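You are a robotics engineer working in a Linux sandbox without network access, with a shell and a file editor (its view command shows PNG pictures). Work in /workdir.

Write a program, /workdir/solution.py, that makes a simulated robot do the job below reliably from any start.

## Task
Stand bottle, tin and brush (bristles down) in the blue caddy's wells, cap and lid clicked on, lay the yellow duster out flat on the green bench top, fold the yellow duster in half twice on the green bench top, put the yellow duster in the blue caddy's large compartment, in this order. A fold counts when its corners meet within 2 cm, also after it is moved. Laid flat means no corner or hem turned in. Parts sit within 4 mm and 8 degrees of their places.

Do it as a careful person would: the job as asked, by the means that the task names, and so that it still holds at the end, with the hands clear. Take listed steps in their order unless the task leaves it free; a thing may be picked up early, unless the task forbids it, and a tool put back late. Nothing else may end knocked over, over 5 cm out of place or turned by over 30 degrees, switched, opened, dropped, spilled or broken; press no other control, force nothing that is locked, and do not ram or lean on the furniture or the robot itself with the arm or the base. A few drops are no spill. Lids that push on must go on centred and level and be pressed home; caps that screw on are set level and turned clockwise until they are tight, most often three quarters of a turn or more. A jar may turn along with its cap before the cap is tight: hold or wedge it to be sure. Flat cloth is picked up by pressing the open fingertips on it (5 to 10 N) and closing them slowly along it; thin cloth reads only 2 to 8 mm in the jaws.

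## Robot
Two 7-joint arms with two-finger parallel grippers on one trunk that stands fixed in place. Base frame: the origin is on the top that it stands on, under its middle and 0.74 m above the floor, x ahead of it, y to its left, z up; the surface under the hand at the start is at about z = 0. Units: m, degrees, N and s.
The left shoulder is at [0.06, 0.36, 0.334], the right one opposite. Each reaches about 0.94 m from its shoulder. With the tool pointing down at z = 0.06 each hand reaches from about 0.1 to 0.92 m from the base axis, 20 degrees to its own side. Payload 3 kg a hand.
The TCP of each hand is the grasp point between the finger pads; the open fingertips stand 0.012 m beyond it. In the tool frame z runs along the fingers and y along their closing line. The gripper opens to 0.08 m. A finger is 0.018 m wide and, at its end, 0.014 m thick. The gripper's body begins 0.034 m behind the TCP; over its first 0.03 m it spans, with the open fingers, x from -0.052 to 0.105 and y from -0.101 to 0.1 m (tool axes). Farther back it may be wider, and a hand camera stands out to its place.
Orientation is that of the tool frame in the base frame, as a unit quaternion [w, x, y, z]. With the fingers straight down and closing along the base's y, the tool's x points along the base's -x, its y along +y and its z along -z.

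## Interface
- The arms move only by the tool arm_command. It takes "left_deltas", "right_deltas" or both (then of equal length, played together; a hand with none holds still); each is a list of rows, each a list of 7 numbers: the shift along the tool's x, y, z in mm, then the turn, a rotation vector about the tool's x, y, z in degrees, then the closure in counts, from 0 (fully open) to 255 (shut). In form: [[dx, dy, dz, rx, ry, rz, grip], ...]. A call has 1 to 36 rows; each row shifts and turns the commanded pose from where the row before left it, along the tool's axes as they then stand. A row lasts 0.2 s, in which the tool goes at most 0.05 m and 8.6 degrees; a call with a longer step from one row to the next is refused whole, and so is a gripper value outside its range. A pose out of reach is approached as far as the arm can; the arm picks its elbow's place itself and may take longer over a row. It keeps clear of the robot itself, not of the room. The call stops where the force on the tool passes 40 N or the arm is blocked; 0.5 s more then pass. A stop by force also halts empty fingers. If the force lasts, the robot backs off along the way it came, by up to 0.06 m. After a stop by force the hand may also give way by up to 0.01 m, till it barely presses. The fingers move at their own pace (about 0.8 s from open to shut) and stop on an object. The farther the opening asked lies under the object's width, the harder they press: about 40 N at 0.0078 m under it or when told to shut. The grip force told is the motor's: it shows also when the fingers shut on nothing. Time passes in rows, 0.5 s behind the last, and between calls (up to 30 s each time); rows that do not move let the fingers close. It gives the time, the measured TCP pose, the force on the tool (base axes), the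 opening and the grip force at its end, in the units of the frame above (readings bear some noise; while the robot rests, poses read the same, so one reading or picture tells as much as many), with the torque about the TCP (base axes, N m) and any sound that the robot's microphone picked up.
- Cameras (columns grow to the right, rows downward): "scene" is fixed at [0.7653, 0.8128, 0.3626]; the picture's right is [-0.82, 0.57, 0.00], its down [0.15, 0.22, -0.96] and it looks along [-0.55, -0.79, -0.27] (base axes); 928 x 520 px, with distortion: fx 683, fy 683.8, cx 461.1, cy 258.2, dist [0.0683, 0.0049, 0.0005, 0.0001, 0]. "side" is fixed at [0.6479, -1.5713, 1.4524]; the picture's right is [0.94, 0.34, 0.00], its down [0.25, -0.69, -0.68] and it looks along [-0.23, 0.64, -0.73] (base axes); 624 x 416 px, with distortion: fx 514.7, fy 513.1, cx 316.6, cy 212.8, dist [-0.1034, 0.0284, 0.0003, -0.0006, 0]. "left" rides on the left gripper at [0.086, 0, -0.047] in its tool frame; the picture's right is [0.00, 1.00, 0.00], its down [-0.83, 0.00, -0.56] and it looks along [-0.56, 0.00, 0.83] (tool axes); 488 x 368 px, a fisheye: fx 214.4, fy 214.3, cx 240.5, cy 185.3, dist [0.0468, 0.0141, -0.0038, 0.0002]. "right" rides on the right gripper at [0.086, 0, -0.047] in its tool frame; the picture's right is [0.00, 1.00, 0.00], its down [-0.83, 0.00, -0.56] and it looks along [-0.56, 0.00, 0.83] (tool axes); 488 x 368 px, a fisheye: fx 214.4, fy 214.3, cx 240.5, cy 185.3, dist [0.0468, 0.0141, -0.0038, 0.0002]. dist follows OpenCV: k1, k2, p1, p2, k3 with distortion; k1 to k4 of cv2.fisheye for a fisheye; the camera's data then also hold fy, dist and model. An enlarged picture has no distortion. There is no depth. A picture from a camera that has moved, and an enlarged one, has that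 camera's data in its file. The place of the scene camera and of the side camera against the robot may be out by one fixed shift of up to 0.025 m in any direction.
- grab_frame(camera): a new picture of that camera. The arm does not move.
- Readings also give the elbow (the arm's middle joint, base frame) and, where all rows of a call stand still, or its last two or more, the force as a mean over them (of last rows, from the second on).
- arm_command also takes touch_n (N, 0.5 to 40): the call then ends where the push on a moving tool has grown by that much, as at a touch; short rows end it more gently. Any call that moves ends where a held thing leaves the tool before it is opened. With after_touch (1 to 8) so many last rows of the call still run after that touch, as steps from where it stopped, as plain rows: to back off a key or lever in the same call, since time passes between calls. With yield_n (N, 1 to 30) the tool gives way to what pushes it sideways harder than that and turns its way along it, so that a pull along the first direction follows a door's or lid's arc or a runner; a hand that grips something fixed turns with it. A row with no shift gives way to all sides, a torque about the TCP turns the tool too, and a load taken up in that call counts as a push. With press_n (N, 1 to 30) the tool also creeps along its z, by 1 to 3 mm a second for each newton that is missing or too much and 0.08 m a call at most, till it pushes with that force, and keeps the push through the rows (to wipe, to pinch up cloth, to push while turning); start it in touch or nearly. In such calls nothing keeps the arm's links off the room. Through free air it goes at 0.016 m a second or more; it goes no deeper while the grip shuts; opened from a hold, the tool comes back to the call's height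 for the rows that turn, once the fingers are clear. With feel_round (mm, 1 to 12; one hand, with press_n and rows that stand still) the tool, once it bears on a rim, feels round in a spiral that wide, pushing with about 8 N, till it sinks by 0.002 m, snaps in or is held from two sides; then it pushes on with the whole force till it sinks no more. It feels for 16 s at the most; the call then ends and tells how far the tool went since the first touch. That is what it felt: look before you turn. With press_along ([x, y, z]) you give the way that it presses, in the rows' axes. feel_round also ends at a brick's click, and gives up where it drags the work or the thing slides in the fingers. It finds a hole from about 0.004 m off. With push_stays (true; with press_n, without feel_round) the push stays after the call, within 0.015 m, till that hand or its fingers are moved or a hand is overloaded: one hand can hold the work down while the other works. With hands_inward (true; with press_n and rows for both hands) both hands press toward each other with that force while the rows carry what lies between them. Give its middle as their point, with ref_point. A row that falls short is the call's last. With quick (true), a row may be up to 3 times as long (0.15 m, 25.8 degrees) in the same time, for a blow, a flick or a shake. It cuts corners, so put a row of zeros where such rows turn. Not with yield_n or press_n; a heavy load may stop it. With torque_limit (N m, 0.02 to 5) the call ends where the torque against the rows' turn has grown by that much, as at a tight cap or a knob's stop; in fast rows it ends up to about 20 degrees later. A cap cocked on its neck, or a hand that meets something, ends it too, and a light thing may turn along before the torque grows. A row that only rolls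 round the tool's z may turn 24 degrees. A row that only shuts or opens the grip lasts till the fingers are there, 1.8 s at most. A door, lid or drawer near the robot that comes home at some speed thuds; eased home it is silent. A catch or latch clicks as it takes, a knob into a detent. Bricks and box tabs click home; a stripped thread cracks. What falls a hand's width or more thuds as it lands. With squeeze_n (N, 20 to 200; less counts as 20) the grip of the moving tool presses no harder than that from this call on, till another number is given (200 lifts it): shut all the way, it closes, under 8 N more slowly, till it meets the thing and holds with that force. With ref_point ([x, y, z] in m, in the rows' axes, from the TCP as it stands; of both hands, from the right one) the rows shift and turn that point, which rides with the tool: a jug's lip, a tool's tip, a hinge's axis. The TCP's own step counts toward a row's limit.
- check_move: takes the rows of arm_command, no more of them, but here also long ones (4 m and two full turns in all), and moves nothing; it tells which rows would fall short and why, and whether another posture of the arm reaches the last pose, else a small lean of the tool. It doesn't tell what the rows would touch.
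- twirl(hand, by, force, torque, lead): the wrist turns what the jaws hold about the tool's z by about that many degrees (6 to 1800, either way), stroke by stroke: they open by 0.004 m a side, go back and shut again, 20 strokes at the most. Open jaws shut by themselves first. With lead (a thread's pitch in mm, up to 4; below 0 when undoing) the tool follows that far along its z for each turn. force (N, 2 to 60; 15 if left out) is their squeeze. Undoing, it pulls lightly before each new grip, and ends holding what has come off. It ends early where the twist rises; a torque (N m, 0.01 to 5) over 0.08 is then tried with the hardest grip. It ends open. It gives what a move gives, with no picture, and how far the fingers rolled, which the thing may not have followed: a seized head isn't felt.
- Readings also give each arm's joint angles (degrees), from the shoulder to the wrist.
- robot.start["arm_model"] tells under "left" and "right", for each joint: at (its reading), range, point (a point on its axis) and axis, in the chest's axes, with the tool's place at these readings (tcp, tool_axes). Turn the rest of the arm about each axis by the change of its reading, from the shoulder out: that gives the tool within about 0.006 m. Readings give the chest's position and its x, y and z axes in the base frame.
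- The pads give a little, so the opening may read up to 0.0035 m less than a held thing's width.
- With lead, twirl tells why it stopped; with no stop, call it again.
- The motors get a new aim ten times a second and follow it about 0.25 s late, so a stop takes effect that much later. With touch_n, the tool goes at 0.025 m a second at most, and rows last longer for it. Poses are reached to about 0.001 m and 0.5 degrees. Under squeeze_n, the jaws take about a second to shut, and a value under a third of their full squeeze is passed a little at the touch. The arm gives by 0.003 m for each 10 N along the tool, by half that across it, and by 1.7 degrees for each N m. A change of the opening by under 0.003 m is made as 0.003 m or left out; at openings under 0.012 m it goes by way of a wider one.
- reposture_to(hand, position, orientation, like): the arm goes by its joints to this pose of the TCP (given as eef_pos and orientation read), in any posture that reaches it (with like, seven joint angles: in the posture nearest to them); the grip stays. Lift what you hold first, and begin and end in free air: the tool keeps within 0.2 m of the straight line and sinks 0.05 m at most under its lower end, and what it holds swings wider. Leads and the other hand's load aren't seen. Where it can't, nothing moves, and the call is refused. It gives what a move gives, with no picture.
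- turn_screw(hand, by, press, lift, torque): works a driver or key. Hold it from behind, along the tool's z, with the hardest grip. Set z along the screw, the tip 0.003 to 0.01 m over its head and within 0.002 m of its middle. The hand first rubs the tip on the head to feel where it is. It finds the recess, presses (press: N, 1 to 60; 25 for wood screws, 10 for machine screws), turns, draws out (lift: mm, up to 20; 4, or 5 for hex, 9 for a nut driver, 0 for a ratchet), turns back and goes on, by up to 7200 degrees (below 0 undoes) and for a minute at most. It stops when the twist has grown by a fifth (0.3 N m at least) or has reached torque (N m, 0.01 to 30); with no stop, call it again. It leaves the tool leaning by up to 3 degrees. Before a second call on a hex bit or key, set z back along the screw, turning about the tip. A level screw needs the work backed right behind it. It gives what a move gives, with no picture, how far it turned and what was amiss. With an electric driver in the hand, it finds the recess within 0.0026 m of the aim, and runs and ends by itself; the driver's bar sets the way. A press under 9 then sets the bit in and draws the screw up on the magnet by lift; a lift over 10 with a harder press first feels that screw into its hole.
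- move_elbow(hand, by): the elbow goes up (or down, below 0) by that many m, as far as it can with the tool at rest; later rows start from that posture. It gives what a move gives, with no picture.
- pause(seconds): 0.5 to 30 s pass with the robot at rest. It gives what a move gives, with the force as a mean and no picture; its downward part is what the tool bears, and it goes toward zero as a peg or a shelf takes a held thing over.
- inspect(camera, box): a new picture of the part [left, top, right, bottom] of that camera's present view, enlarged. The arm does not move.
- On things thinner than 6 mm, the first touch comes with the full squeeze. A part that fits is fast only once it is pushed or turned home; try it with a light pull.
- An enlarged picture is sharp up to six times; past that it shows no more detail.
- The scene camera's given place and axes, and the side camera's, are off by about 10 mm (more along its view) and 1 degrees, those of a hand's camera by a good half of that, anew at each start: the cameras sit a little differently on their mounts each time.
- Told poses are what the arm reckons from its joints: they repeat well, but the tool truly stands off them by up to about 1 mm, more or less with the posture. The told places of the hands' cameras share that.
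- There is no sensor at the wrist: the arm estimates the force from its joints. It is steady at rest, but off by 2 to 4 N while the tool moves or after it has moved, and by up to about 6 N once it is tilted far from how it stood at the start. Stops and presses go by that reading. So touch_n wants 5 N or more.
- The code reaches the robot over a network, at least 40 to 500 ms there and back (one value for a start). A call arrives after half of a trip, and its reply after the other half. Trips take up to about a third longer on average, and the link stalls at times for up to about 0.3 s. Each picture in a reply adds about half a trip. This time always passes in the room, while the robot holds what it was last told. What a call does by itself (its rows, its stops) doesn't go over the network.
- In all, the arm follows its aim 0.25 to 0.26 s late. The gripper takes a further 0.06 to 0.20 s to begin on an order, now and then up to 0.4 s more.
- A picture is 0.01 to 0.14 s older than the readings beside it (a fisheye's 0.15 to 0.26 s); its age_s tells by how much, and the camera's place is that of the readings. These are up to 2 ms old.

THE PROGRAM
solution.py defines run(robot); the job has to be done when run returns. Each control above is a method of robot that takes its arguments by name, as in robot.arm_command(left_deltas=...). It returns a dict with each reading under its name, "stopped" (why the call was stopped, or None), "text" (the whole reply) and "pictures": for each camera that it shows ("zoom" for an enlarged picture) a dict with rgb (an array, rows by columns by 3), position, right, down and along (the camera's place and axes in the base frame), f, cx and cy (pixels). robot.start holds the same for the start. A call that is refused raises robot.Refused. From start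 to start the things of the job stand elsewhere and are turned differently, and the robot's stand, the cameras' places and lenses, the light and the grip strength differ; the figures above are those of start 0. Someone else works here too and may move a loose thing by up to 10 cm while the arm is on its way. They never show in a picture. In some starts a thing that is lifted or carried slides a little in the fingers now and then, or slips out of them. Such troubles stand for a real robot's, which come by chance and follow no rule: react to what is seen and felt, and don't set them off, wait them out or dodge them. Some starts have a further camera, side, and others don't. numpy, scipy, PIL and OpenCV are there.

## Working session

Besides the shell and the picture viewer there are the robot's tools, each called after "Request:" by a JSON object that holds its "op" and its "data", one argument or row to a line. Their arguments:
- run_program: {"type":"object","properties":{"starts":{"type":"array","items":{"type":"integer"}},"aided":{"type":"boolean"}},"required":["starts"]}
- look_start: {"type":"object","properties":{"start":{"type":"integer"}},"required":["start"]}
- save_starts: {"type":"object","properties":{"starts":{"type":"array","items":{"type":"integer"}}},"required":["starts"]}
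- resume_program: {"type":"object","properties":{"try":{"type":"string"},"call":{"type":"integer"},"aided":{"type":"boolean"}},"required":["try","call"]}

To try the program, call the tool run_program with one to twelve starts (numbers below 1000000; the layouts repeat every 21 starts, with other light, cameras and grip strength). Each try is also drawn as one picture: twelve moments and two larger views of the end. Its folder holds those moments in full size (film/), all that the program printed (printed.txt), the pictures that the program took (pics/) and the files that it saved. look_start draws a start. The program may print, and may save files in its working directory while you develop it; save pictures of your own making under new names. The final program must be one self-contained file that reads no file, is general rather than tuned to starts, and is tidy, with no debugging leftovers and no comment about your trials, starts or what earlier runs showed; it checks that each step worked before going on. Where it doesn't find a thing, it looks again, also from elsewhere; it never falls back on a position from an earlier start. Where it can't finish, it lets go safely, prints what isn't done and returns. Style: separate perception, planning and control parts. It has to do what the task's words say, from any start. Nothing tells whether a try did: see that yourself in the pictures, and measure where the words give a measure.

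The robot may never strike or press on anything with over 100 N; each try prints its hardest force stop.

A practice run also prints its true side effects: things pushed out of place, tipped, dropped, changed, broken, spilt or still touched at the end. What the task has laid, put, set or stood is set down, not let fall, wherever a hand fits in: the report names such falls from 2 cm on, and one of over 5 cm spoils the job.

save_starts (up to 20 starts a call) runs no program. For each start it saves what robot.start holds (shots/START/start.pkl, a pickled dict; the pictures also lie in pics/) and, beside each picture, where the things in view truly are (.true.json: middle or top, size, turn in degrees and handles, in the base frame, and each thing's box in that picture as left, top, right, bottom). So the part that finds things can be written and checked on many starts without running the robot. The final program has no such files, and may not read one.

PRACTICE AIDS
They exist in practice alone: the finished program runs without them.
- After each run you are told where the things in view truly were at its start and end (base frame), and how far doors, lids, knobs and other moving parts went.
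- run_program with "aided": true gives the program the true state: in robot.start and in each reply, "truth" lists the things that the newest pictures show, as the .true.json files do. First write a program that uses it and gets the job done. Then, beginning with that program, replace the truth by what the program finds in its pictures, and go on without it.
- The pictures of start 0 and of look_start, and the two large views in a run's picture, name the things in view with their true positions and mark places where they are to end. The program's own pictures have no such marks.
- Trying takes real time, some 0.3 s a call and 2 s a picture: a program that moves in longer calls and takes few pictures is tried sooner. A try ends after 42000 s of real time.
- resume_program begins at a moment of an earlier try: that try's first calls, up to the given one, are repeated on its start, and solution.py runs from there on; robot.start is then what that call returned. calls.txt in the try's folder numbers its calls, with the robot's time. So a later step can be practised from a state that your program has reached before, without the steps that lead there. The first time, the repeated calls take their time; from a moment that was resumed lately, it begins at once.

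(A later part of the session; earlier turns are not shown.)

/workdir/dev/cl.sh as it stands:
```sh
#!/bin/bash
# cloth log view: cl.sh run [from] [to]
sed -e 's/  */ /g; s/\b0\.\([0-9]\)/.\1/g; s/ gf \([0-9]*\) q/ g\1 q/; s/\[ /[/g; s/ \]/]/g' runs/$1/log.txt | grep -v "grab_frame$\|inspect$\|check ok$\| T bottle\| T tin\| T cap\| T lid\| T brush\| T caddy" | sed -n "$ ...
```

View /workdir/my/m1.png

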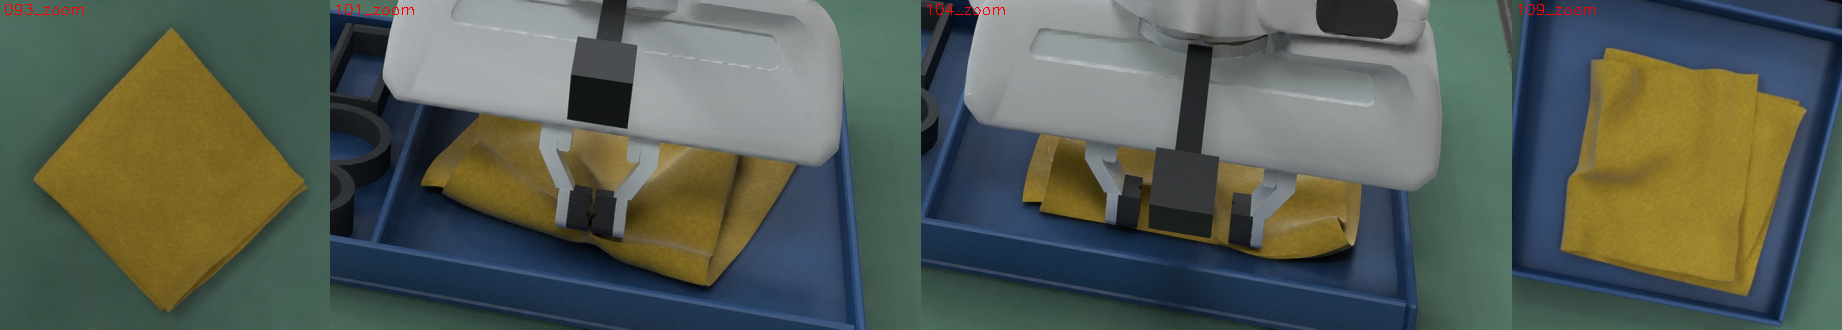

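```bash
cd /workdir; for r in 052_start8 053_start8 054_start8 055_start8 056_start8 057_start10 059_start10; do echo == $r; bash dev/cl.sh $r | sed -e 's/ w[0-9]* / /; s/ q \[.*//' | grep -v "T duster\|^<<\| = \|QUAD\| l \[" | tail -22 | grep -v "gap .0[789]\|gap .0 " | cut -c1-130 | tail -14; done
```

```text
== 052_start8
 PAIRS 01:2/2 02:5/11 03:4/13 12:3/10 13:4/13 23:5/5 open .27
{right:(.3050, .3146, .0210, 85.5386, 0, -3.0000, .0380)}
 #20 t176.7 r [.3052 .3145 .0599] [85.2 -.2 -2.9] F [0. 1. -0.] gap .0378 g0
 #21 t178.1 r [.3048 .3156 .0213] [85.7 .4 -3.1] F [-0. 1. 0.] gap .0378 g0
 #23 t181.5 r [.2942 .3169 .0149] [85.9 -.2 -3.] F [5. 1. 7.] gap .0134 g7
 #24 t183.3 r [.2887 .3171 .0151] [85.6 0. -2.9] F [2. 2. 5.] gap .0106 g27
 C shut [[168, 250, 13], [165, 250, 13], [163, 252, 3], [167, 255, 1]] top .02
 #26 t187.4 r [.4955 .2846 .097] [90. 4.9 -.1] F [-2. 2. -1.] gap .0039 g8
 C mid [[431, 214, 15], [422, 213, 14], [419, 214, 3], [423, 216, 1]] top .101
 #28 t191.5 r [.667 .286 .0282] [90. 5. 0.] F [-1. -0. 2.] gap .0045 g10
 C in [[556, 215, 20], [542, 218, 21], [537, 217, 7], [540, 218, 5]] top .037
 #30 t194.7 r [.6821 .2862 .0794] [90.1 5.3 .2] F [-0. 2. -3.] gap .0305 g0
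 C free [[555, 214, 20], [542, 218, 20], [537, 217, 7], [541, 218, 5]] top .023
 PAIRS 01:13/13 02:19/23 03:15/21 12:6/14 13:1/15 23:4/5 open .26
== 053_start8
 REL [[2, 0, -3, 1], [-1, -1, 0, 3], [6, 6, -4, -6]] at [.166 .252 .008] max3 13 max2 6
 #1 t188.4 r [.5101 .2841 .197] [89.9 5. -24.9] F [-1. 0. -1.] gap .0036 g8
 REL hang [[-21, -16, 5, 32], [12, -8, -9, 5], [8, 4, -4, -6]] at [.495 .223 .054] max3 55 max2 53
 #3 t193.2 r [.6701 .286 .0392] [90.5 5. -25.] F [-0. -0. 0.] gap .0036 g8
 REL in [[-4, -6, -7, 16], [17, -1, -8, -8], [6, 7, -6, -6]] at [.548 .216 .011] max3 34 max2 32
 #5 t196.3 r [.6916 .2903 .0847] [90.4 5.1 -24.9] F [-2. 2. -2.] gap .0297 g0
 REL free [[-3, -6, -7, 17], [15, 1, -8, -8], [5, 8, -6, -6]] at [.548 .216 .011] max3 32 max2 30
 PAIRS 01:14/15 02:23/26 03:30/32 12:9/16 13:24/28 23:24/24 open .26
== 054_start8
 REL [[2, 0, -3, 1], [-1, -1, 0, 3], [6, 6, -4, -6]] at [.166 .252 .008] max3 13 max2 6
 #1 t186.6 r [.4554 .2839 .0717] [90. 5.2 -25.1] F [-1. 2. 0.] gap .0036 g8
 REL mid [[9, -1, -6, -2], [1, -1, -1, 1], [8, 6, -7, -8]] at [.354 .215 .008] max3 21 max2 15
 #3 t191.2 r [.6703 .2859 .0363] [90.2 4.8 -24.9] F [-0. 1. 0.] gap .0036 g8
 REL in [[10, 0, -7, -3], [-2, 2, 0, 0], [6, 7, -5, -7]] at [.543 .219 .013] max3 20 max2 17
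 #4 t193.5 r [.6914 .2905 .0818] [90.2 4.7 -25.2] F [-1. 2. -2.] gap .0297 g0
 REL free [[10, -1, -7, -3], [-2, 1, 0, 1], [6, 7, -6, -7]] at [.543 .219 .013] max3 21 max2 17
== 055_start8
 REL [[2, 0, -3, 1], [-1, -2, 0, 3], [6, 6, -4, -6]] at [.166 .253 .008] max3 13 max2 5
{right:(.3026, .2832, .0210, 85.2991, 0, -3.0000, .0380)}
 #2 t177.5 r [.303 .2835 .06] [85.1 .1 -3.] F [1. -1. -0.] gap .0378 g0
 #3 t179.2 r [.3024 .2838 .0215] [85.2 .1 -3.] F [-0. 0. 0.] gap .0378 g0
 #4 t182.2 r [.291 .2859 .0148] [85.3 -.6 -3.1] F [2. 0. 8.] gap .0137 g3
 #5 t184.1 r [.2857 .2856 .0152] [85.6 -.2 -2.9] F [2. 1. 7.] gap .0036 g7
 REL shut [[9, -2, -5, -1], [-5, -1, 2, 4], [2, 7, -3, -5]] at [.158 .257 .006] max3 17 max2 16
 #7 t188.1 r [.4559 .2652 .072] [89.8 5.2 -25.] F [0. 2. -0.] gap .0036 g7
 REL mid [[11, -2, -7, -3], [-3, -1, 0, 4], [4, 7, -4, -6]] at [.355 .207 .007] max3 20 max2 18
 #9 t192.8 r [.6695 .266 .035] [89.8 5.1 -25.1] F [-1. 2. -0.] gap .0036 g7
 REL in [[13, -1, -6, -5], [-3, 2, -1, 2], [3, 8, -5, -7]] at [.546 .207 .012] max3 21 max2 19
 #10 t195.1 r [.6918 .2705 .0812] [89.8 5.2 -24.9] F [-0. 1. -0.] gap .0297 g0
 REL free [[13, -1, -6, -5], [-3, 1, 0, 2], [3, 8, -4, -6]] at [.546 .207 .011] max3 21 max2 19
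 PAIRS 01:15/16 02:19/21 03:18/20 12:5/13 13:4/14 23:2/3 open .27
== 056_start8
 #2 t177.5 r [.3071 .3598 .0603] [85.3 0. -2.9] F [1. 0. -1.] gap .0378 g0
 #3 t179.2 r [.3065 .3601 .0217] [85.4 .2 -2.9] F [-0. 0. -0.] gap .0378 g0
 #4 t181.6 r [.2965 .3628 .015] [85.8 -.2 -3.2] F [5. -0. 9.] gap .0134 g7
 #5 t183.9 r [.2914 .3625 .0152] [85.4 -.5 -3.2] F [3. 1. 6.] gap .0109 g26
 REL shut [[2, 0, -3, 1], [-1, -2, 0, 3], [6, 6, -4, -6]] at [.168 .252 .008] max3 13 max2 5
 #7 t188.0 r [.4544 .3116 .073] [90.1 5.3 -24.7] F [-1. -0. -2.] gap .0039 g7
 REL mid [[6, -1, -5, 0], [1, 0, -1, 1], [7, 7, -7, -8]] at [.325 .234 .009] max3 18 max2 11
 #9 t192.6 r [.6703 .3125 .0355] [90.3 4.9 -25.1] F [-2. 2. 0.] gap .0039 g8
 REL in [[7, 0, -5, -2], [0, 0, 0, 0], [6, 8, -6, -8]] at [.521 .234 .013] max3 17 max2 12
 #10 t194.6 r [.6918 .3166 .0799] [90.3 4.8 -24.9] F [-1. 1. -2.] gap .03 g0
 REL free [[7, 0, -5, -2], [-3, 1, 1, 1], [6, 7, -6, -8]] at [.522 .234 .013] max3 18 max2 13
 REL dab [[6, 0, -5, -1], [-3, 1, 1, 1], [5, 7, -5, -7]] at [.521 .233 .012] max3 16 max2 12
 REL dab [[6, 0, -5, -1], [-3, 1, 1, 1], [5, 7, -5, -7]] at [.521 .234 .012] max3 16 max2 12
 REL dab [[7, 0, -5, -1], [-2, 0, 1, 1], [5, 7, -5, -7]] at [.521 .234 .012] max3 16 max2 13
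== 057_start10
>> lift_end (., {left:(.4354, .3258, .0143, -89.7725, -4.6911, 2.4517, .0000), right:(.4339, .2145, .0143, 90.2157, 4.8587, -2.645
 #63 t110.3 r [.4071 .2132 .0568] [90.2 4.8 -2.2] F [-1. -1. 2.] gap .0059 g5
 #65 t112.9 r [.265 .2121 .095] [89.6 5.1 -1.] F [-1. -1. 1.] gap .0059 g5
 #67 t114.6 r [.1969 .2122 .0249] [88.5 5. .1] F [1. -2. 1.] gap .0059 g5
>> stow (.)
 REL [[3, -3, -3, 3], [-3, -1, 4, 1], [7, 1, -4, -4]] at [.162 .194 .006] max3 14 max2 9
>> take (., {right:(.2982, .3021, .0210, 89.8710, 0, -2.7000, .0380)}, 8)
 #75 t127.6 r [.2986 .3023 .0599] [89.9 .1 -2.8] F [-0. -0. 2.] gap .0378 g0
 #77 t128.8 r [.298 .3023 .021] [89.9 .1 -2.8] F [-2. -1. 1.] gap .0378 g0
 #78 t131.3 r [.287 .3034 .0147] [89.9 -.3 -2.5] F [2. -2. 8.] gap .015 g5
 #79 t132.8 r [.2809 .3026 .0147] [89.7 -.3 -2.5] F [-1. -1. 6.] gap .0084 g39
 #80 t138.2 r [.685 .3137 .0336] [96.3 5.2 -25.1] F [-0. -1. 2.] gap .0032 g17
 #81 t140.0 r [.7031 .3192 .0734] [96.3 5.3 -25.2] F [-0. -1. 1.] gap .0343 g0
 REL [[17, -6, -7, -4], [-6, 4, 2, 0], [7, 5, -5, -6]] at [.546 .214 .012] max3 28 max2 25
== 059_start10
 STOP stopped in row 7 (right hand): the held thing left the tool; the commanded pose is now the measured 
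 #8 t131.8 r [.2819 .3027 .0167] [89.1 -.2 -3.] F [-1. -3. 4.] gap .0073 g39
 REL shut [[4, -4, -3, 3], [-2, -2, 3, 0], [8, 2, -5, -6]] at [.164 .191 .007] max3 14 max2 8
 #10 t134.1 r [.3849 .3115 .049] [89. 5.1 -24.7] F [0. -1. -1.] gap .0032 g42
 REL s [[3, -4, -2, 3], [-1, 0, 2, -1], [8, 3, -5, -6]] at [.269 .202 .007] max3 14 max2 8
 #12 t135.7 r [.45 .3107 .0747] [89.1 5.2 -25.] F [-1. -1. 1.] gap .0032 g42
 REL s [[3, -5, -2, 4], [0, -1, 1, -1], [8, 2, -5, -6]] at [.361 .197 .007] max3 13 max2 8
 #14 t137.0 r [.4994 .312 .075] [89.3 4.7 -25.4] F [-1. 1. -1.] gap .0032 g42
 REL s [[3, -5, -2, 4], [-1, 0, 2, 0], [8, 2, -4, -5]] at [.406 .2 .006] max3 14 max2 8
 #16 t140.0 r [.685 .3117 .0367] [88.9 5.2 -24.8] F [-0. -3. 0.] gap .0032 g42
 REL s [[5, -4, -4, 2], [-2, 0, 2, 0], [9, 3, -6, -7]] at [.557 .208 .012] max3 18 max2 9
 #18 t141.9 r [.7044 .3145 .0774] [88.8 5.2 -24.7] F [0. -2. -2.] gap .0339 g0
 REL free [[6, -4, -4, 2], [-2, 0, 2, 0], [10, 3, -6, -6]] at [.558 .208 .012] max3 18 max2 11
 REL [[6, -4, -4, 2], [-2, 0, 2, 0], [10, 3, -6, -6]] at [.558 .208 .012] max3 18 max2 11
```

```bash
cd /workdir && for n in 45 46 47 48 49 50 51 52; do echo "== x$n"; [ -f dev/x$n.py ] && grep -v "except\|try:" dev/x$n.py | cut -c1-210 | head -16; grep -E "^   C (shut|lift|free|ironed)|PAIRS" runs/0${n}_start8/log.txt | cut -c1-130 | head -5; done | head -150
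```

```text
== x45
def fold1(f,r,shift):
    A=f.arms; C=truec(r)[:,:2]; o=np.argsort(C[:,0]); a,b=C[o[2:]].mean(axis=0)-(0,shift),C[o[:2]].mean(axis=0)-(0,shift); al=unit(b-a)
    g=share_out(f.scene,pinch_at(a+.021*al,al,.04),pinch_at(b-.021*al,-al,.04)); log(fmt(g))
    f.reach(g); f.take(g); f.lay_down(HANDS,None,f.lays.first_fold)
def run(robot):
        r,st=station_for(robot); cloth_hooks(r,False); f=Folder(st); A=f.arms
        q=f.look(); cs(r); fold1(f,r,.010)
        q=f.look(.004,f.lays.spot+(0,.05)); cs(r)
        C=truec(r)[:,:2]; hemB=(C[0]+C[3])/2; hemT=(C[1]+C[2])/2
        al=unit(C[0]-C[3]); al*=np.sign(al[0]); inw=left_of(al); near,far=crossing(f.outline,(hemB+hemT)/2,inw); log('near far',near,far,hemB,hemT)
        g=share_out(f.scene,pinch_at(near-.002*inw,inw,.045),pinch_at(far-.004*inw,-inw,.045,.006)); log(fmt(g))
        A.move(f.approach(g),FAST,rest=1); f.eye.zoom(np.append(near,.002),.04)
   PAIRS 01:292/292 02:418/418 03:296/296 12:294/294 13:414/414 23:294/294 open 0.99
   PAIRS 01:18/18 02:306/306 03:296/296 12:297/297 13:289/289 23:25/27 open 0.53
== x46
def run(robot):
        r,st=station_for(robot); cloth_hooks(r,False); f=Folder(st); A=f.arms
        A.aim['left']=A.pose('left').but(yaw=-90); A.aim['right']=A.pose('right').but(yaw=90)
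        g={'right':A.pose('right').but(v=.250,z=.0167,gap=.045),'left':A.pose('left').but(z=.018,gap=.045)}
        A.move({h:[p.but(z=.06),p] for h,p in g.items()},GENTLE)
        A.pinch(HANDS,7); f.eye.zoom(A.pose('right').point,.05); cs(r)
        lay=Lay(f.lays.spot+(.04,.08),45,((.19,.17),(.18,.13),(.13,.09),(.05,.046),(0,.04)),35)
        up,down=laying_paths(f.scene,{h:A.pose(h) for h in HANDS},None,lay)
        A.move(up,STEADY,rest=2); f.eye.zoom(A.pose('right').point-[0,0,.07],.1); offs(r,45); scene_zoom(r,A.pose('right').point-[0.05,-.05,.07],.13)
        A.move(down,GENTLE); f.eye.zoom(A.pose('right').point-[.04,.04,.02],.1); offs(r,45)
        f.let_go(HANDS); f.eye.zoom(np.append(lay.end-.05,.01),.1); offs(r,45)
        q=f.look(.006,lay.end-.05); offs(r,45); scene_zoom(r,[*(lay.end-.05),.01],.13)
   PAIRS 01:20/20 02:129/129 03:134/134 12:115/115 13:121/122 23:19/22 open 0.25
== x47
   PAIRS 01:18/18 02:132/132 03:142/142 12:116/117 13:128/128 23:26/28 open 0.26
== x48
   PAIRS 01:28/28 02:57/57 03:21/24 12:53/53 13:31/34 23:37/40 open 0.3
== x49
def run(robot):
        r,st=station_for(robot); cloth_hooks(r,False); f=Folder(st); A=f.arms
        A.aim['right']=A.pose('right').but(yaw=130)
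        p=Pose(.428,.260,.05,90,5,0,0.0)
        A.move({'right':[p.but(z=.12),p]},FAST,rest=1); cs(r,'before'); z=lambda: (scene_zoom(r,[.45,.27,.012],.06))
        z()
        A.move({'right':[p.but(z=.023),p.but(u=.462,z=.021)]},GENTLE,rest=1); z(); cs(r,'stroked')
        A.move({'right':[p.but(u=.462,z=.05)]},GENTLE,rest=1); z(); cs(r,'lifted')
        A.move({'right':[p.but(z=.05),p.but(z=.023),p.but(u=.462,z=.021),p.but(u=.464,z=.016)]},GENTLE); A.press('right',12,12); z(); cs(r,'pressed')
        A.move({'right':[p.but(u=.462,z=.06)]},GENTLE,rest=1); z(); cs(r,'lifted')
        r.pause(seconds=5); z(); cs(r,'later')
   C lifted [[467, 250, 2], [462, 245, 1], [467, 249, 15], [350, 336, 17]] top 0.027
   C lifted [[467, 250, 2], [463, 244, 1], [468, 247, 12], [350, 336, 17]] top 0.027
== x50
def run(robot):
        r,st=station_for(robot); cloth_hooks(r,False); f=Folder(st); A=f.arms
        A.aim['left']=A.pose('left').but(yaw=-90); A.aim['right']=A.pose('right').but(yaw=90)
        cs(r); C=truec(r); along=np.array([1.,0]); e=min(C[2:,0]); e2=max(C[2:,0]); ROLL=2.5; d=.036; gap=d+.006
        g={'right':Pose(e+d-gap/2,max(C[2:,1])+.010,.018,90,0,ROLL,gap),'left':Pose(.170+d-gap/2,.380,.019,-90,-10,-ROLL,gap)}; log(fmt(g))
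        A.move({h:[p.but(z=.05),p] for h,p in g.items()},GENTLE); f.eye.zoom(A.pose('right').point-[0,0,.01],.04)
        sweep(A,HANDS,along,10); f.eye.zoom(A.pose('right').point,.04); cs(r,'shut')
        P={h:A.pose(h) for h in HANDS}; T={'right':np.array([.465-d+.005,g['right'].v-.003]),'left':np.array([.472-d+.005,.379])}
        arc=[(.02,.03),(.11,.06),(.29,.095),(.5,.112),(.72,.095),(.9,.055),(1,.025)]
        path={h:[p.shifted(*s*(T[h]-p.point[:2])).but(z=z,roll=p.roll*(1-s)) for s,z in arc] for h,p in P.items()}
        A.move({h:p[:4] for h,p in path.items()},GENTLE); scene_zoom(r,[.34,.32,.05],.17); cs(r,'top')
        if truec(r)[3,2]<.06: return
        A.move({h:p[4:] for h,p in path.items()},GENTLE); f.eye.zoom(A.pose('right').point,.06); cs(r,'down')
        P={h:A.pose(h) for h in HANDS}
        A.move({h:[p.shifted(*g/2*along).but(gap=g) for g in (.015,.03,.045)] for h,p in P.items()},GENTLE); f.eye.zoom(A.pose('right').point,.06); cs(r,'open')
        A.move({h:A.pose(h).but(z=.06) for h in HANDS},GENTLE); scene_zoom(r,[.42,.32,.01],.11); cs(r,'free')
   C shut [[465, 252, 3], [461, 246, 1], [186, 251, 5], [191, 260, 8]] top 0.017
== x51
def carry_over(f,r,T,along,d):
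        A=f.arms; P={h:A.pose(h) for h in HANDS}
        arc=[(.02,.03),(.11,.06),(.29,.095),(.5,.112),(.72,.095),(.9,.055),(1,.025)]
        path={h:[p.shifted(*s*(T[h]-p.point[:2])).but(z=z,roll=p.roll*(1-s)) for s,z in arc] for h,p in P.items()}
        mid=np.mean(list(T.values()),axis=0)
        A.move({h:p[:4] for h,p in path.items()},GENTLE); scene_zoom(r,[*(mid-.1*along),.05],.17); cs(r,'top')
        if np.sort(truec(r)[:,2])[2]<.06: return
        A.move({h:p[4:] for h,p in path.items()},GENTLE); f.eye.zoom(A.pose('right').point,.06); cs(r,'down')
        P={h:A.pose(h) for h in HANDS}
        A.move({h:[p.shifted(*g/2*along).but(gap=g) for g in (.015,.03,.045)] for h,p in P.items()},GENTLE); f.eye.zoom(A.pose('right').point,.06); cs(r,'open')
        A.move({h:A.pose(h).but(z=.06) for h in HANDS},GENTLE); scene_zoom(r,[*mid,.01],.11); cs(r,'free')
        A.move({h:[p.but(z=z,gap=0).shifted(*s*along) for s,z in ((-.015,.06),(-.015,.06),(-.015,.024),(d-.012,.023),(d-.012,.019))] for h,p in P.items()},GENTLE)
        A.move({h:A.pose(h) for h in HANDS},rest=8,press_n=8); cs(r,'iron')
        A.move({h:A.pose(h).but(z=.07) for h in HANDS},GENTLE); scene_zoom(r,[*mid,.01],.11); cs(r,'ironed')
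        q=f.look(.009,mid-.04*along)
def run(robot):
   C shut [[463, 252, 3], [458, 246, 1], [191, 252, 4], [192, 263, 8]] top 0.018
   C free [[465, 252, 2], [462, 245, 1], [460, 250, 23], [451, 256, 12]] top 0.027
   C ironed [[467, 252, 1], [463, 245, 1], [472, 247, 11], [457, 261, 7]] top 0.021
   PAIRS 01:7/7 02:7/12 03:13/14 12:9/14 13:17/18 23:20/20 open 0.25
== x52
def run(robot):
        r,st=station_for(robot); cloth_hooks(r,False); f=Folder(st); A=f.arms
        q=f.look(.004,f.lays.spot+(0,.05)); cs(r)
        q=fold2(f,r,q,180)
        if q: stow(f,r,q,0)
   PAIRS 01:7/8 02:300/300 03:297/297 12:296/296 13:293/294 23:5/5 open 0.5
   C shut [[438, 257, 1], [437, 262, 11], [175, 251, 6], [178, 255, 5]] top 0.023
   C lift [[409, 255, 43], [410, 260, 53], [175, 251, 6], [178, 255, 5]] top 0.063
   C free [[182, 254, 24], [177, 258, 18], [164, 253, 2], [168, 255, 1]] top 0.024
   C ironed [[168, 252, 13], [166, 251, 13], [163, 252, 3], [168, 255, 1]] top 0.018
```

```bash
cd /workdir && wc -l src/*.py && cat src/a_common.py && cat src/f_fold.py
```

```text
  149 src/a_common.py
  394 src/b_see.py
  399 src/c_plan.py
  156 src/d_control.py
  220 src/e_job.py
  185 src/f_fold.py
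 1503 total
"""Packs the panel-care kit into its caddy, then lays out, folds and stows the duster.

Everything is reckoned in the bench frame: the base frame turned so that u runs along the
bench and v across it.  Lengths are in metres, angles in degrees.
"""
from collections import namedtuple
from itertools import chain, combinations, islice, product

import cv2
import numpy as np
from scipy.spatial import cKDTree
from scipy.spatial.transform import Rotation


# ======================================================================================
# Geometry and the shapes of things
# ======================================================================================

def turn(axes, *angles):
    """Rotation matrix of successive turns about the moving axes."""
    return Rotation.from_euler(axes, angles if len(angles) > 1 else angles[0], degrees=True).as_matrix()


def heading(angle):
    return np.array([np.cos(np.radians(angle)), np.sin(np.radians(angle))])


def bearing(vector):
    return float(np.degrees(np.arctan2(vector[1], vector[0])))


def wrap(angle, about=0.0, period=360.0):
    """The equivalent of an angle that is nearest to another."""
    return about + (angle - about + period / 2) % period - period / 2


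def length(vector):
    return np.linalg.norm(vector, axis=-1)


def unit(vector):
    return vector / np.maximum(length(vector)[..., None], 1e-12)


def left_of(vector):
    """A level vector turned a quarter anticlockwise."""
    return vector @ [[0, 1], [-1, 0]]


def ring(radius, z, count=96):
    return np.column_stack([radius * heading(np.arange(count) * 360 / count).T, np.full(count, z)])


def corners(half_u, half_v, z):
    return np.array([[half_u, half_v, z], [-half_u, half_v, z], [-half_u, -half_v, z], [half_u, -half_v, z]])


def lathe(*profile):
    """Points of a round body, from (radius, height) pairs."""
    return np.vstack([ring(radius, z) for radius, z in profile])


UP = np.array([0.0, 0.0, 1.0])
TO_BENCH = turn('Z', 45)
BENCH = (-0.29, 0.89, -0.34, 0.44)          # u and v limits of the bench top
HANDS = ('left', 'right')
FINGERS_DOWN = np.diag([-1.0, 1.0, -1.0])


def on_bench(point, margin=0.0):
    return BENCH[0] + margin < point[0] < BENCH[1] - margin and BENCH[2] + margin < point[1] < BENCH[3] - margin


class Pose(namedtuple('Pose', 'u v z yaw pitch roll gap', defaults=(0.0, 0.0, 0.08))):
    """A hand's pose.  At yaw 0 its camera is on the -u side and its jaws close along v;
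    a positive pitch points the fingers toward the camera's side."""

    @property
    def point(self):
        return np.array(self[:3])

    @property
    def axes(self):
        return turn('Z', self.yaw) @ FINGERS_DOWN @ turn('XY', self.roll, self.pitch)

    def but(self, **changes):
        return self._replace(**changes)

    def shifted(self, du=0.0, dv=0.0, dz=0.0):
        return self.but(u=self.u + du, v=self.v + dv, z=self.z + dz)


class Place(namedtuple('Place', 'u v z yaw tilt roll', defaults=(0.0, 0.0, 0.0))):
    """Where a thing's own frame is: its foot's middle, and how it is turned."""

    @property
    def point(self):
        return np.array(self[:3])

    @property
    def axes(self):
        return turn('ZYX', self.yaw, self.tilt, self.roll)

    def carry(self, points):
        return self.point + np.asarray(points) @ self.axes.T

    @property
    def upright(self):
        return self.tilt == 0 and self.roll == 0


CADDY_HALF, CADDY_FLOOR, CADDY_RIM = (0.110, 0.145), 0.004, 0.023
COMPARTMENT = (0.0, 0.040)                  # middle of the large compartment, in the caddy
COMPARTMENT_HALF = (0.106, 0.101)
BOARD_TOP = 0.008
DUSTER_SIDE = 0.296

# colour: the colour that a part is known by;  patch: points of the surface of that colour
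# hull: points of the whole part;  width: across the jaws;  grip: height of the grasp point
# well: its place in the caddy;  seat: height of its foot there;  mouth: height where it enters
# host: the part that it clicks on to
Part = namedtuple('Part', 'colour patch hull width height grip well seat mouth host', defaults=(None,))

CAP_HULL = lathe((0.0125, 0.0), (0.0125, 0.0225))
LID_HULL = lathe((0.025, 0.0), (0.025, 0.0125))
BRUSH_BACK = np.vstack([corners(0.0335, 0.0095, 0.017), corners(0.035, 0.009, 0.019), corners(0.033, 0.011, 0.019),
                        corners(0.035, 0.009, 0.031), corners(0.033, 0.011, 0.031), corners(0.032, 0.008, 0.034)])
PARTS = {
    'bottle': Part('teal', lathe((0.0169, 0.0295), (0.0169, 0.0552)),
                   lathe((0.017, 0.0), (0.017, 0.063), (0.0095, 0.079), (0.005, 0.086)),
                   0.034, 0.086, 0.052, (0.074, -0.103), CADDY_FLOOR, 0.026),
    'tin': Part('cream', ring(0.0205, 0.0338), lathe((0.024, 0.0), (0.024, 0.034)),
                0.048, 0.034, 0.036, (0.012, -0.103), CADDY_FLOOR, 0.018),
    'brush': Part('wood', BRUSH_BACK, np.vstack([BRUSH_BACK, corners(0.032, 0.009, 0.0)]),
                  0.022, 0.034, 0.034, (-0.062, -0.103), CADDY_FLOOR, 0.020),
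    'cap': Part('teal', CAP_HULL, CAP_HULL, 0.026, 0.023, 0.0165, (0.074, -0.103), 0.0725, 0.090, 'bottle'),
    'lid': Part('red', LID_HULL, LID_HULL, 0.050, 0.013, 0.0160, (0.012, -0.103), 0.030, 0.038, 'tin'),
}


def seat_of(name, caddy):
    """The place where a part is to end."""
    return Place(*caddy.carry([*PARTS[name].well, PARTS[name].seat]), caddy.yaw)


def in_caddy(point, caddy, margin=0.0):
    return (np.abs((point - caddy.point) @ caddy.axes)[:2] < np.add(CADDY_HALF, margin)).all()


class Folder:
    """Lays the duster out, folds it twice and puts it in the caddy."""
    ASIDE = Pose(0.10, 0.54, 0.22, -35)

    def __init__(self, station):
        self.station, self.arms, self.eye, self.scene = station, station.arms, station.eye, station.scene
        self.lays = plan_lays(self.scene.caddy)
        self.outline, self.led = None, np.zeros(2)

    # ---- looking

    def stand_back(self, near):
        """Takes the left hand aside and the right hand's camera over a point, with both elbows up."""
        poses = {'left': self.ASIDE, 'right': self.eye.over(*near, 0.40, min(135, self.scene.easy_yaw(np.append(near, 0))))}
        paths = {}
        for hand, pose in poses.items():
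            here = self.arms.pose(hand)
            paths[hand] = [here if here.z > 0.1 else here.shifted(*-0.03 * heading(here.yaw)).but(z=0.12), pose]
        arrived = self.arms.move(paths, FAST, rest=2)
        for hand, pose in poses.items():
            if not (arrived and self.arms.stands_easy(hand)):
                self.arms.swing_out(hand, pose, 10)

    def look(self, z=0.002, near=None):
        """Sights the duster from above.  Returns the four sides that fit it best."""
        if near is None:
            near = self.lays.spot if self.outline is None else middle_of(self.outline)
        for attempt in range(3):
            self.stand_back(near)
            pictures = chain([self.eye.look()], self.station.lookouts())
            self.outline = next((outline for outline in (duster_outline(picture, z) for picture in pictures)
                                 if outline is not None), None)
            if self.outline is None:
                break
            middle = middle_of(self.outline)
            if length(middle - near) < 0.10 or attempt == 2:
                radius = length(self.outline - middle).max() + 0.015
                close = duster_outline(self.eye.zoom(np.append(middle, z), radius), z)
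                self.outline = self.outline if close is None else close
                return fit_quad(self.outline)
            near = middle
        raise Stuck('the duster was not found')

    # ---- the moves that the steps are made of

    def approach(self, grips):
        """The hands' paths to just above their grips, each coming from its own side."""
        return {hand: [grip.shifted(*-0.05 * heading(grip.yaw)).but(z=0.14), grip.but(z=0.06)]
                for hand, grip in grips.items()}

    def reach(self, grips):
        """Brings the hands over their grips; False if they can't get there or the duster has moved."""
        return (grips is not None and self.arms.move(self.approach(grips), FAST, rest=1)
                and not duster_is_gone(self.eye.look(), self.outline))

    def take(self, grips, force=7, **options):
        """Pinches the duster; where that fails the hands are drawn clear again."""
        return self.reach(grips) and (self.arms.move(grips, GENTLE) and self.arms.pinch(list(grips), force, **options)
                                      or self.let_go(list(grips)))

    def held(self, hands):
        return {hand: self.arms.pose(hand) for hand in hands}

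    def let_go(self, hands):
        """Opens the jaws a little and draws the hands back along their fingers."""
        poses = {hand: self.arms.pose(hand).but(gap=0.034) for hand in hands}
        self.arms.move({hand: [pose, pose.shifted(*-0.045 * pose.axes[:, 2])] for hand, pose in poses.items()}, GENTLE)
        return False

    def lay_down(self, hands, spacing, lay):
        """Hangs the held cloth, lays it along the bench and lets go.  False if it slipped on the way."""
        up, down = laying_paths(self.scene, self.held(hands), spacing, lay)
        rising, sinking = (BRISK, STEADY) if lay.profile is WHOLE else (STEADY, GENTLE)
        whole = self.arms.move(up, rising, rest=2) and self.arms.move(down, sinking)
        if not whole:
            self.set_down(hands)
        whole = whole and self.arms.hold_cloth(hands)
        self.let_go(hands)
        self.led = heading(lay.way)
        return whole

    def set_down(self, hands):
        """Lowers whatever the hands still hold, drawing it out across the middle of the work space."""
        poses = self.held(hands)
        middle, spot = np.mean([pose.point for pose in poses.values()], axis=0), self.lays.spot
        shift = spot + (0, min(0.4 * middle[2], 0.12) * np.sign(spot[1] - middle[1])) - middle[:2]
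        self.arms.move({hand: pose.shifted(*shift).but(z=0.03) for hand, pose in poses.items()}, STEADY)

    def slide(self, strokes):
        """Presses shut fingertips on the cloth and shifts each by its stroke."""
        paths = self.approach({hand: tip for hand, (tip, _) in strokes.items()})
        if self.arms.move(paths, FAST, rest=1):
            for hand, (tip, stroke) in strokes.items():
                drawn = [tip.shifted(*share * stroke, -0.0042) for share in (0, 0, 0.25, 0.5, 0.75, 1, 1)]
                paths[hand] = [tip.shifted(dz=0.003), *drawn, drawn[-1].but(z=0.04)]
            self.arms.move(paths, STEADY)

    # ---- the steps

    def spread(self, lay, misses):
        """Hangs the duster by two corners and lays it down; after a miss, by other corners."""
        options = list(spreading_grips(self.scene, self.outline, self.led))
        for grips, spacing in options[misses % len(options):]:
            if self.arms.can_move({hand: path + [grips[hand]] for hand, path in self.approach(grips).items()}):
                return self.take(grips) and self.lay_down(list(grips), spacing, lay)
        return False

    def lay_out(self):
        """Spreads the duster till it lies flat and square.  Returns its sides."""
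        spreads, misses, strokes = 0, 0, 1
        for _ in range(18):
            quad = self.look()
            handy = lies_handy(quad, self.lays.spot)
            if handy and strokes == 0 and is_spread(quad):
                self.slide(smoothing_strokes(self.scene, quad, self.led))
                strokes += 1
            elif handy and is_flat(quad):
                if abs(skew(quad)) < 0.007 or strokes > 3:
                    return quad
                self.slide(squaring_strokes(self.scene, quad))
                strokes += 1
            elif self.spread(self.lays.spreads[spreads % 2], misses // 2):
                spreads, misses, strokes = spreads + 1, 0, 0
            else:
                misses += 1
        raise Stuck('the duster could not be laid flat')

    def fold_once(self, quad):
        """Lifts the duster by the middles of two hems, so that it hangs in half, and lays it down."""
        return self.take(crease_grips(self.scene, quad, self.lays.fold.way)) and self.lay_down(HANDS, None, self.lays.fold)

    def fold_again(self):
        """Carries one end of the once folded duster over to the other."""
        for _ in range(3):
            quad = self.look(0.004)
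            if not is_folded(quad, 1):
                break
            near, far = np.array(side_toward(quad, 0)), np.array(side_toward(quad, 180)[::-1])
            along = unit((far - near).sum(axis=0))
            if not self.take(end_grips(self.scene, self.outline, near, along), 9, sweep=along):
                continue
            held, far_end = self.held(HANDS), strip_end(self.outline, far, along)
            if not self.lift_end(held, folding_paths(held, far_end), along):
                continue
            outline = duster_outline(self.eye.zoom(np.append(far.mean(axis=0), 0.003), 0.11), 0.003)
            paths = folding_paths(held, far_end if outline is None else strip_end(outline, far, along))
            whole = self.arms.move({hand: path[-2:] for hand, path in paths.items()}, STEADY) and self.arms.hold_cloth(HANDS)
            self.arms.move({hand: ironing_path(pose, along) for hand, pose in self.held(HANDS).items()}, GENTLE)
            return whole
        return False

    def lift_end(self, held, paths, along):
        """Takes the gathered end most of the way over, or lays it back if a layer stays behind."""
        lifted = self.arms.move({hand: path[:2] for hand, path in paths.items()}, GENTLE, rest=2)
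        behind = paths['right'][1].point[:2] - 0.03 * along
        if lifted and self.arms.hold_cloth(HANDS) and not cloth_lies_at(self.eye.look(), behind, 0.012):
            if self.arms.move({hand: path[2:-2] for hand, path in paths.items()}, STEADY, rest=2):
                return True
        self.arms.move({hand: pose.shifted(*-0.01 * along).but(z=0.025) for hand, pose in held.items()}, GENTLE)
        self.arms.move({hand: ironing_path(pose, -along) for hand, pose in self.held(HANDS).items()}, GENTLE)
        return False

    def stow(self):
        """Draws the twice folded duster into the caddy by its last crease."""
        quad = self.look(0.009)
        for _ in range(3):
            if not is_folded(quad, 2):
                break
            self.station.update_caddy(self.eye.look())
            if in_compartment(self.outline, self.scene.caddy):
                return True
            grips, inward = bundle_grip(self.scene, self.outline, quad)
            if self.take(grips, 8, sweep=inward):
                self.arms.move({'right': stowing_path(self.arms.pose('right'), self.scene.caddy)}, GENTLE)
                self.let_go(['right'])
                quad = self.look(0.012, self.scene.caddy.carry([*COMPARTMENT, 0])[:2])
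            else:
                quad = self.look(0.009)
        return False

    def put_away(self):
        for _ in range(6):
            if self.fold_once(self.lay_out()) and self.fold_again() and self.stow():
                return
        raise Stuck('the duster could not be folded and put in the caddy')
```

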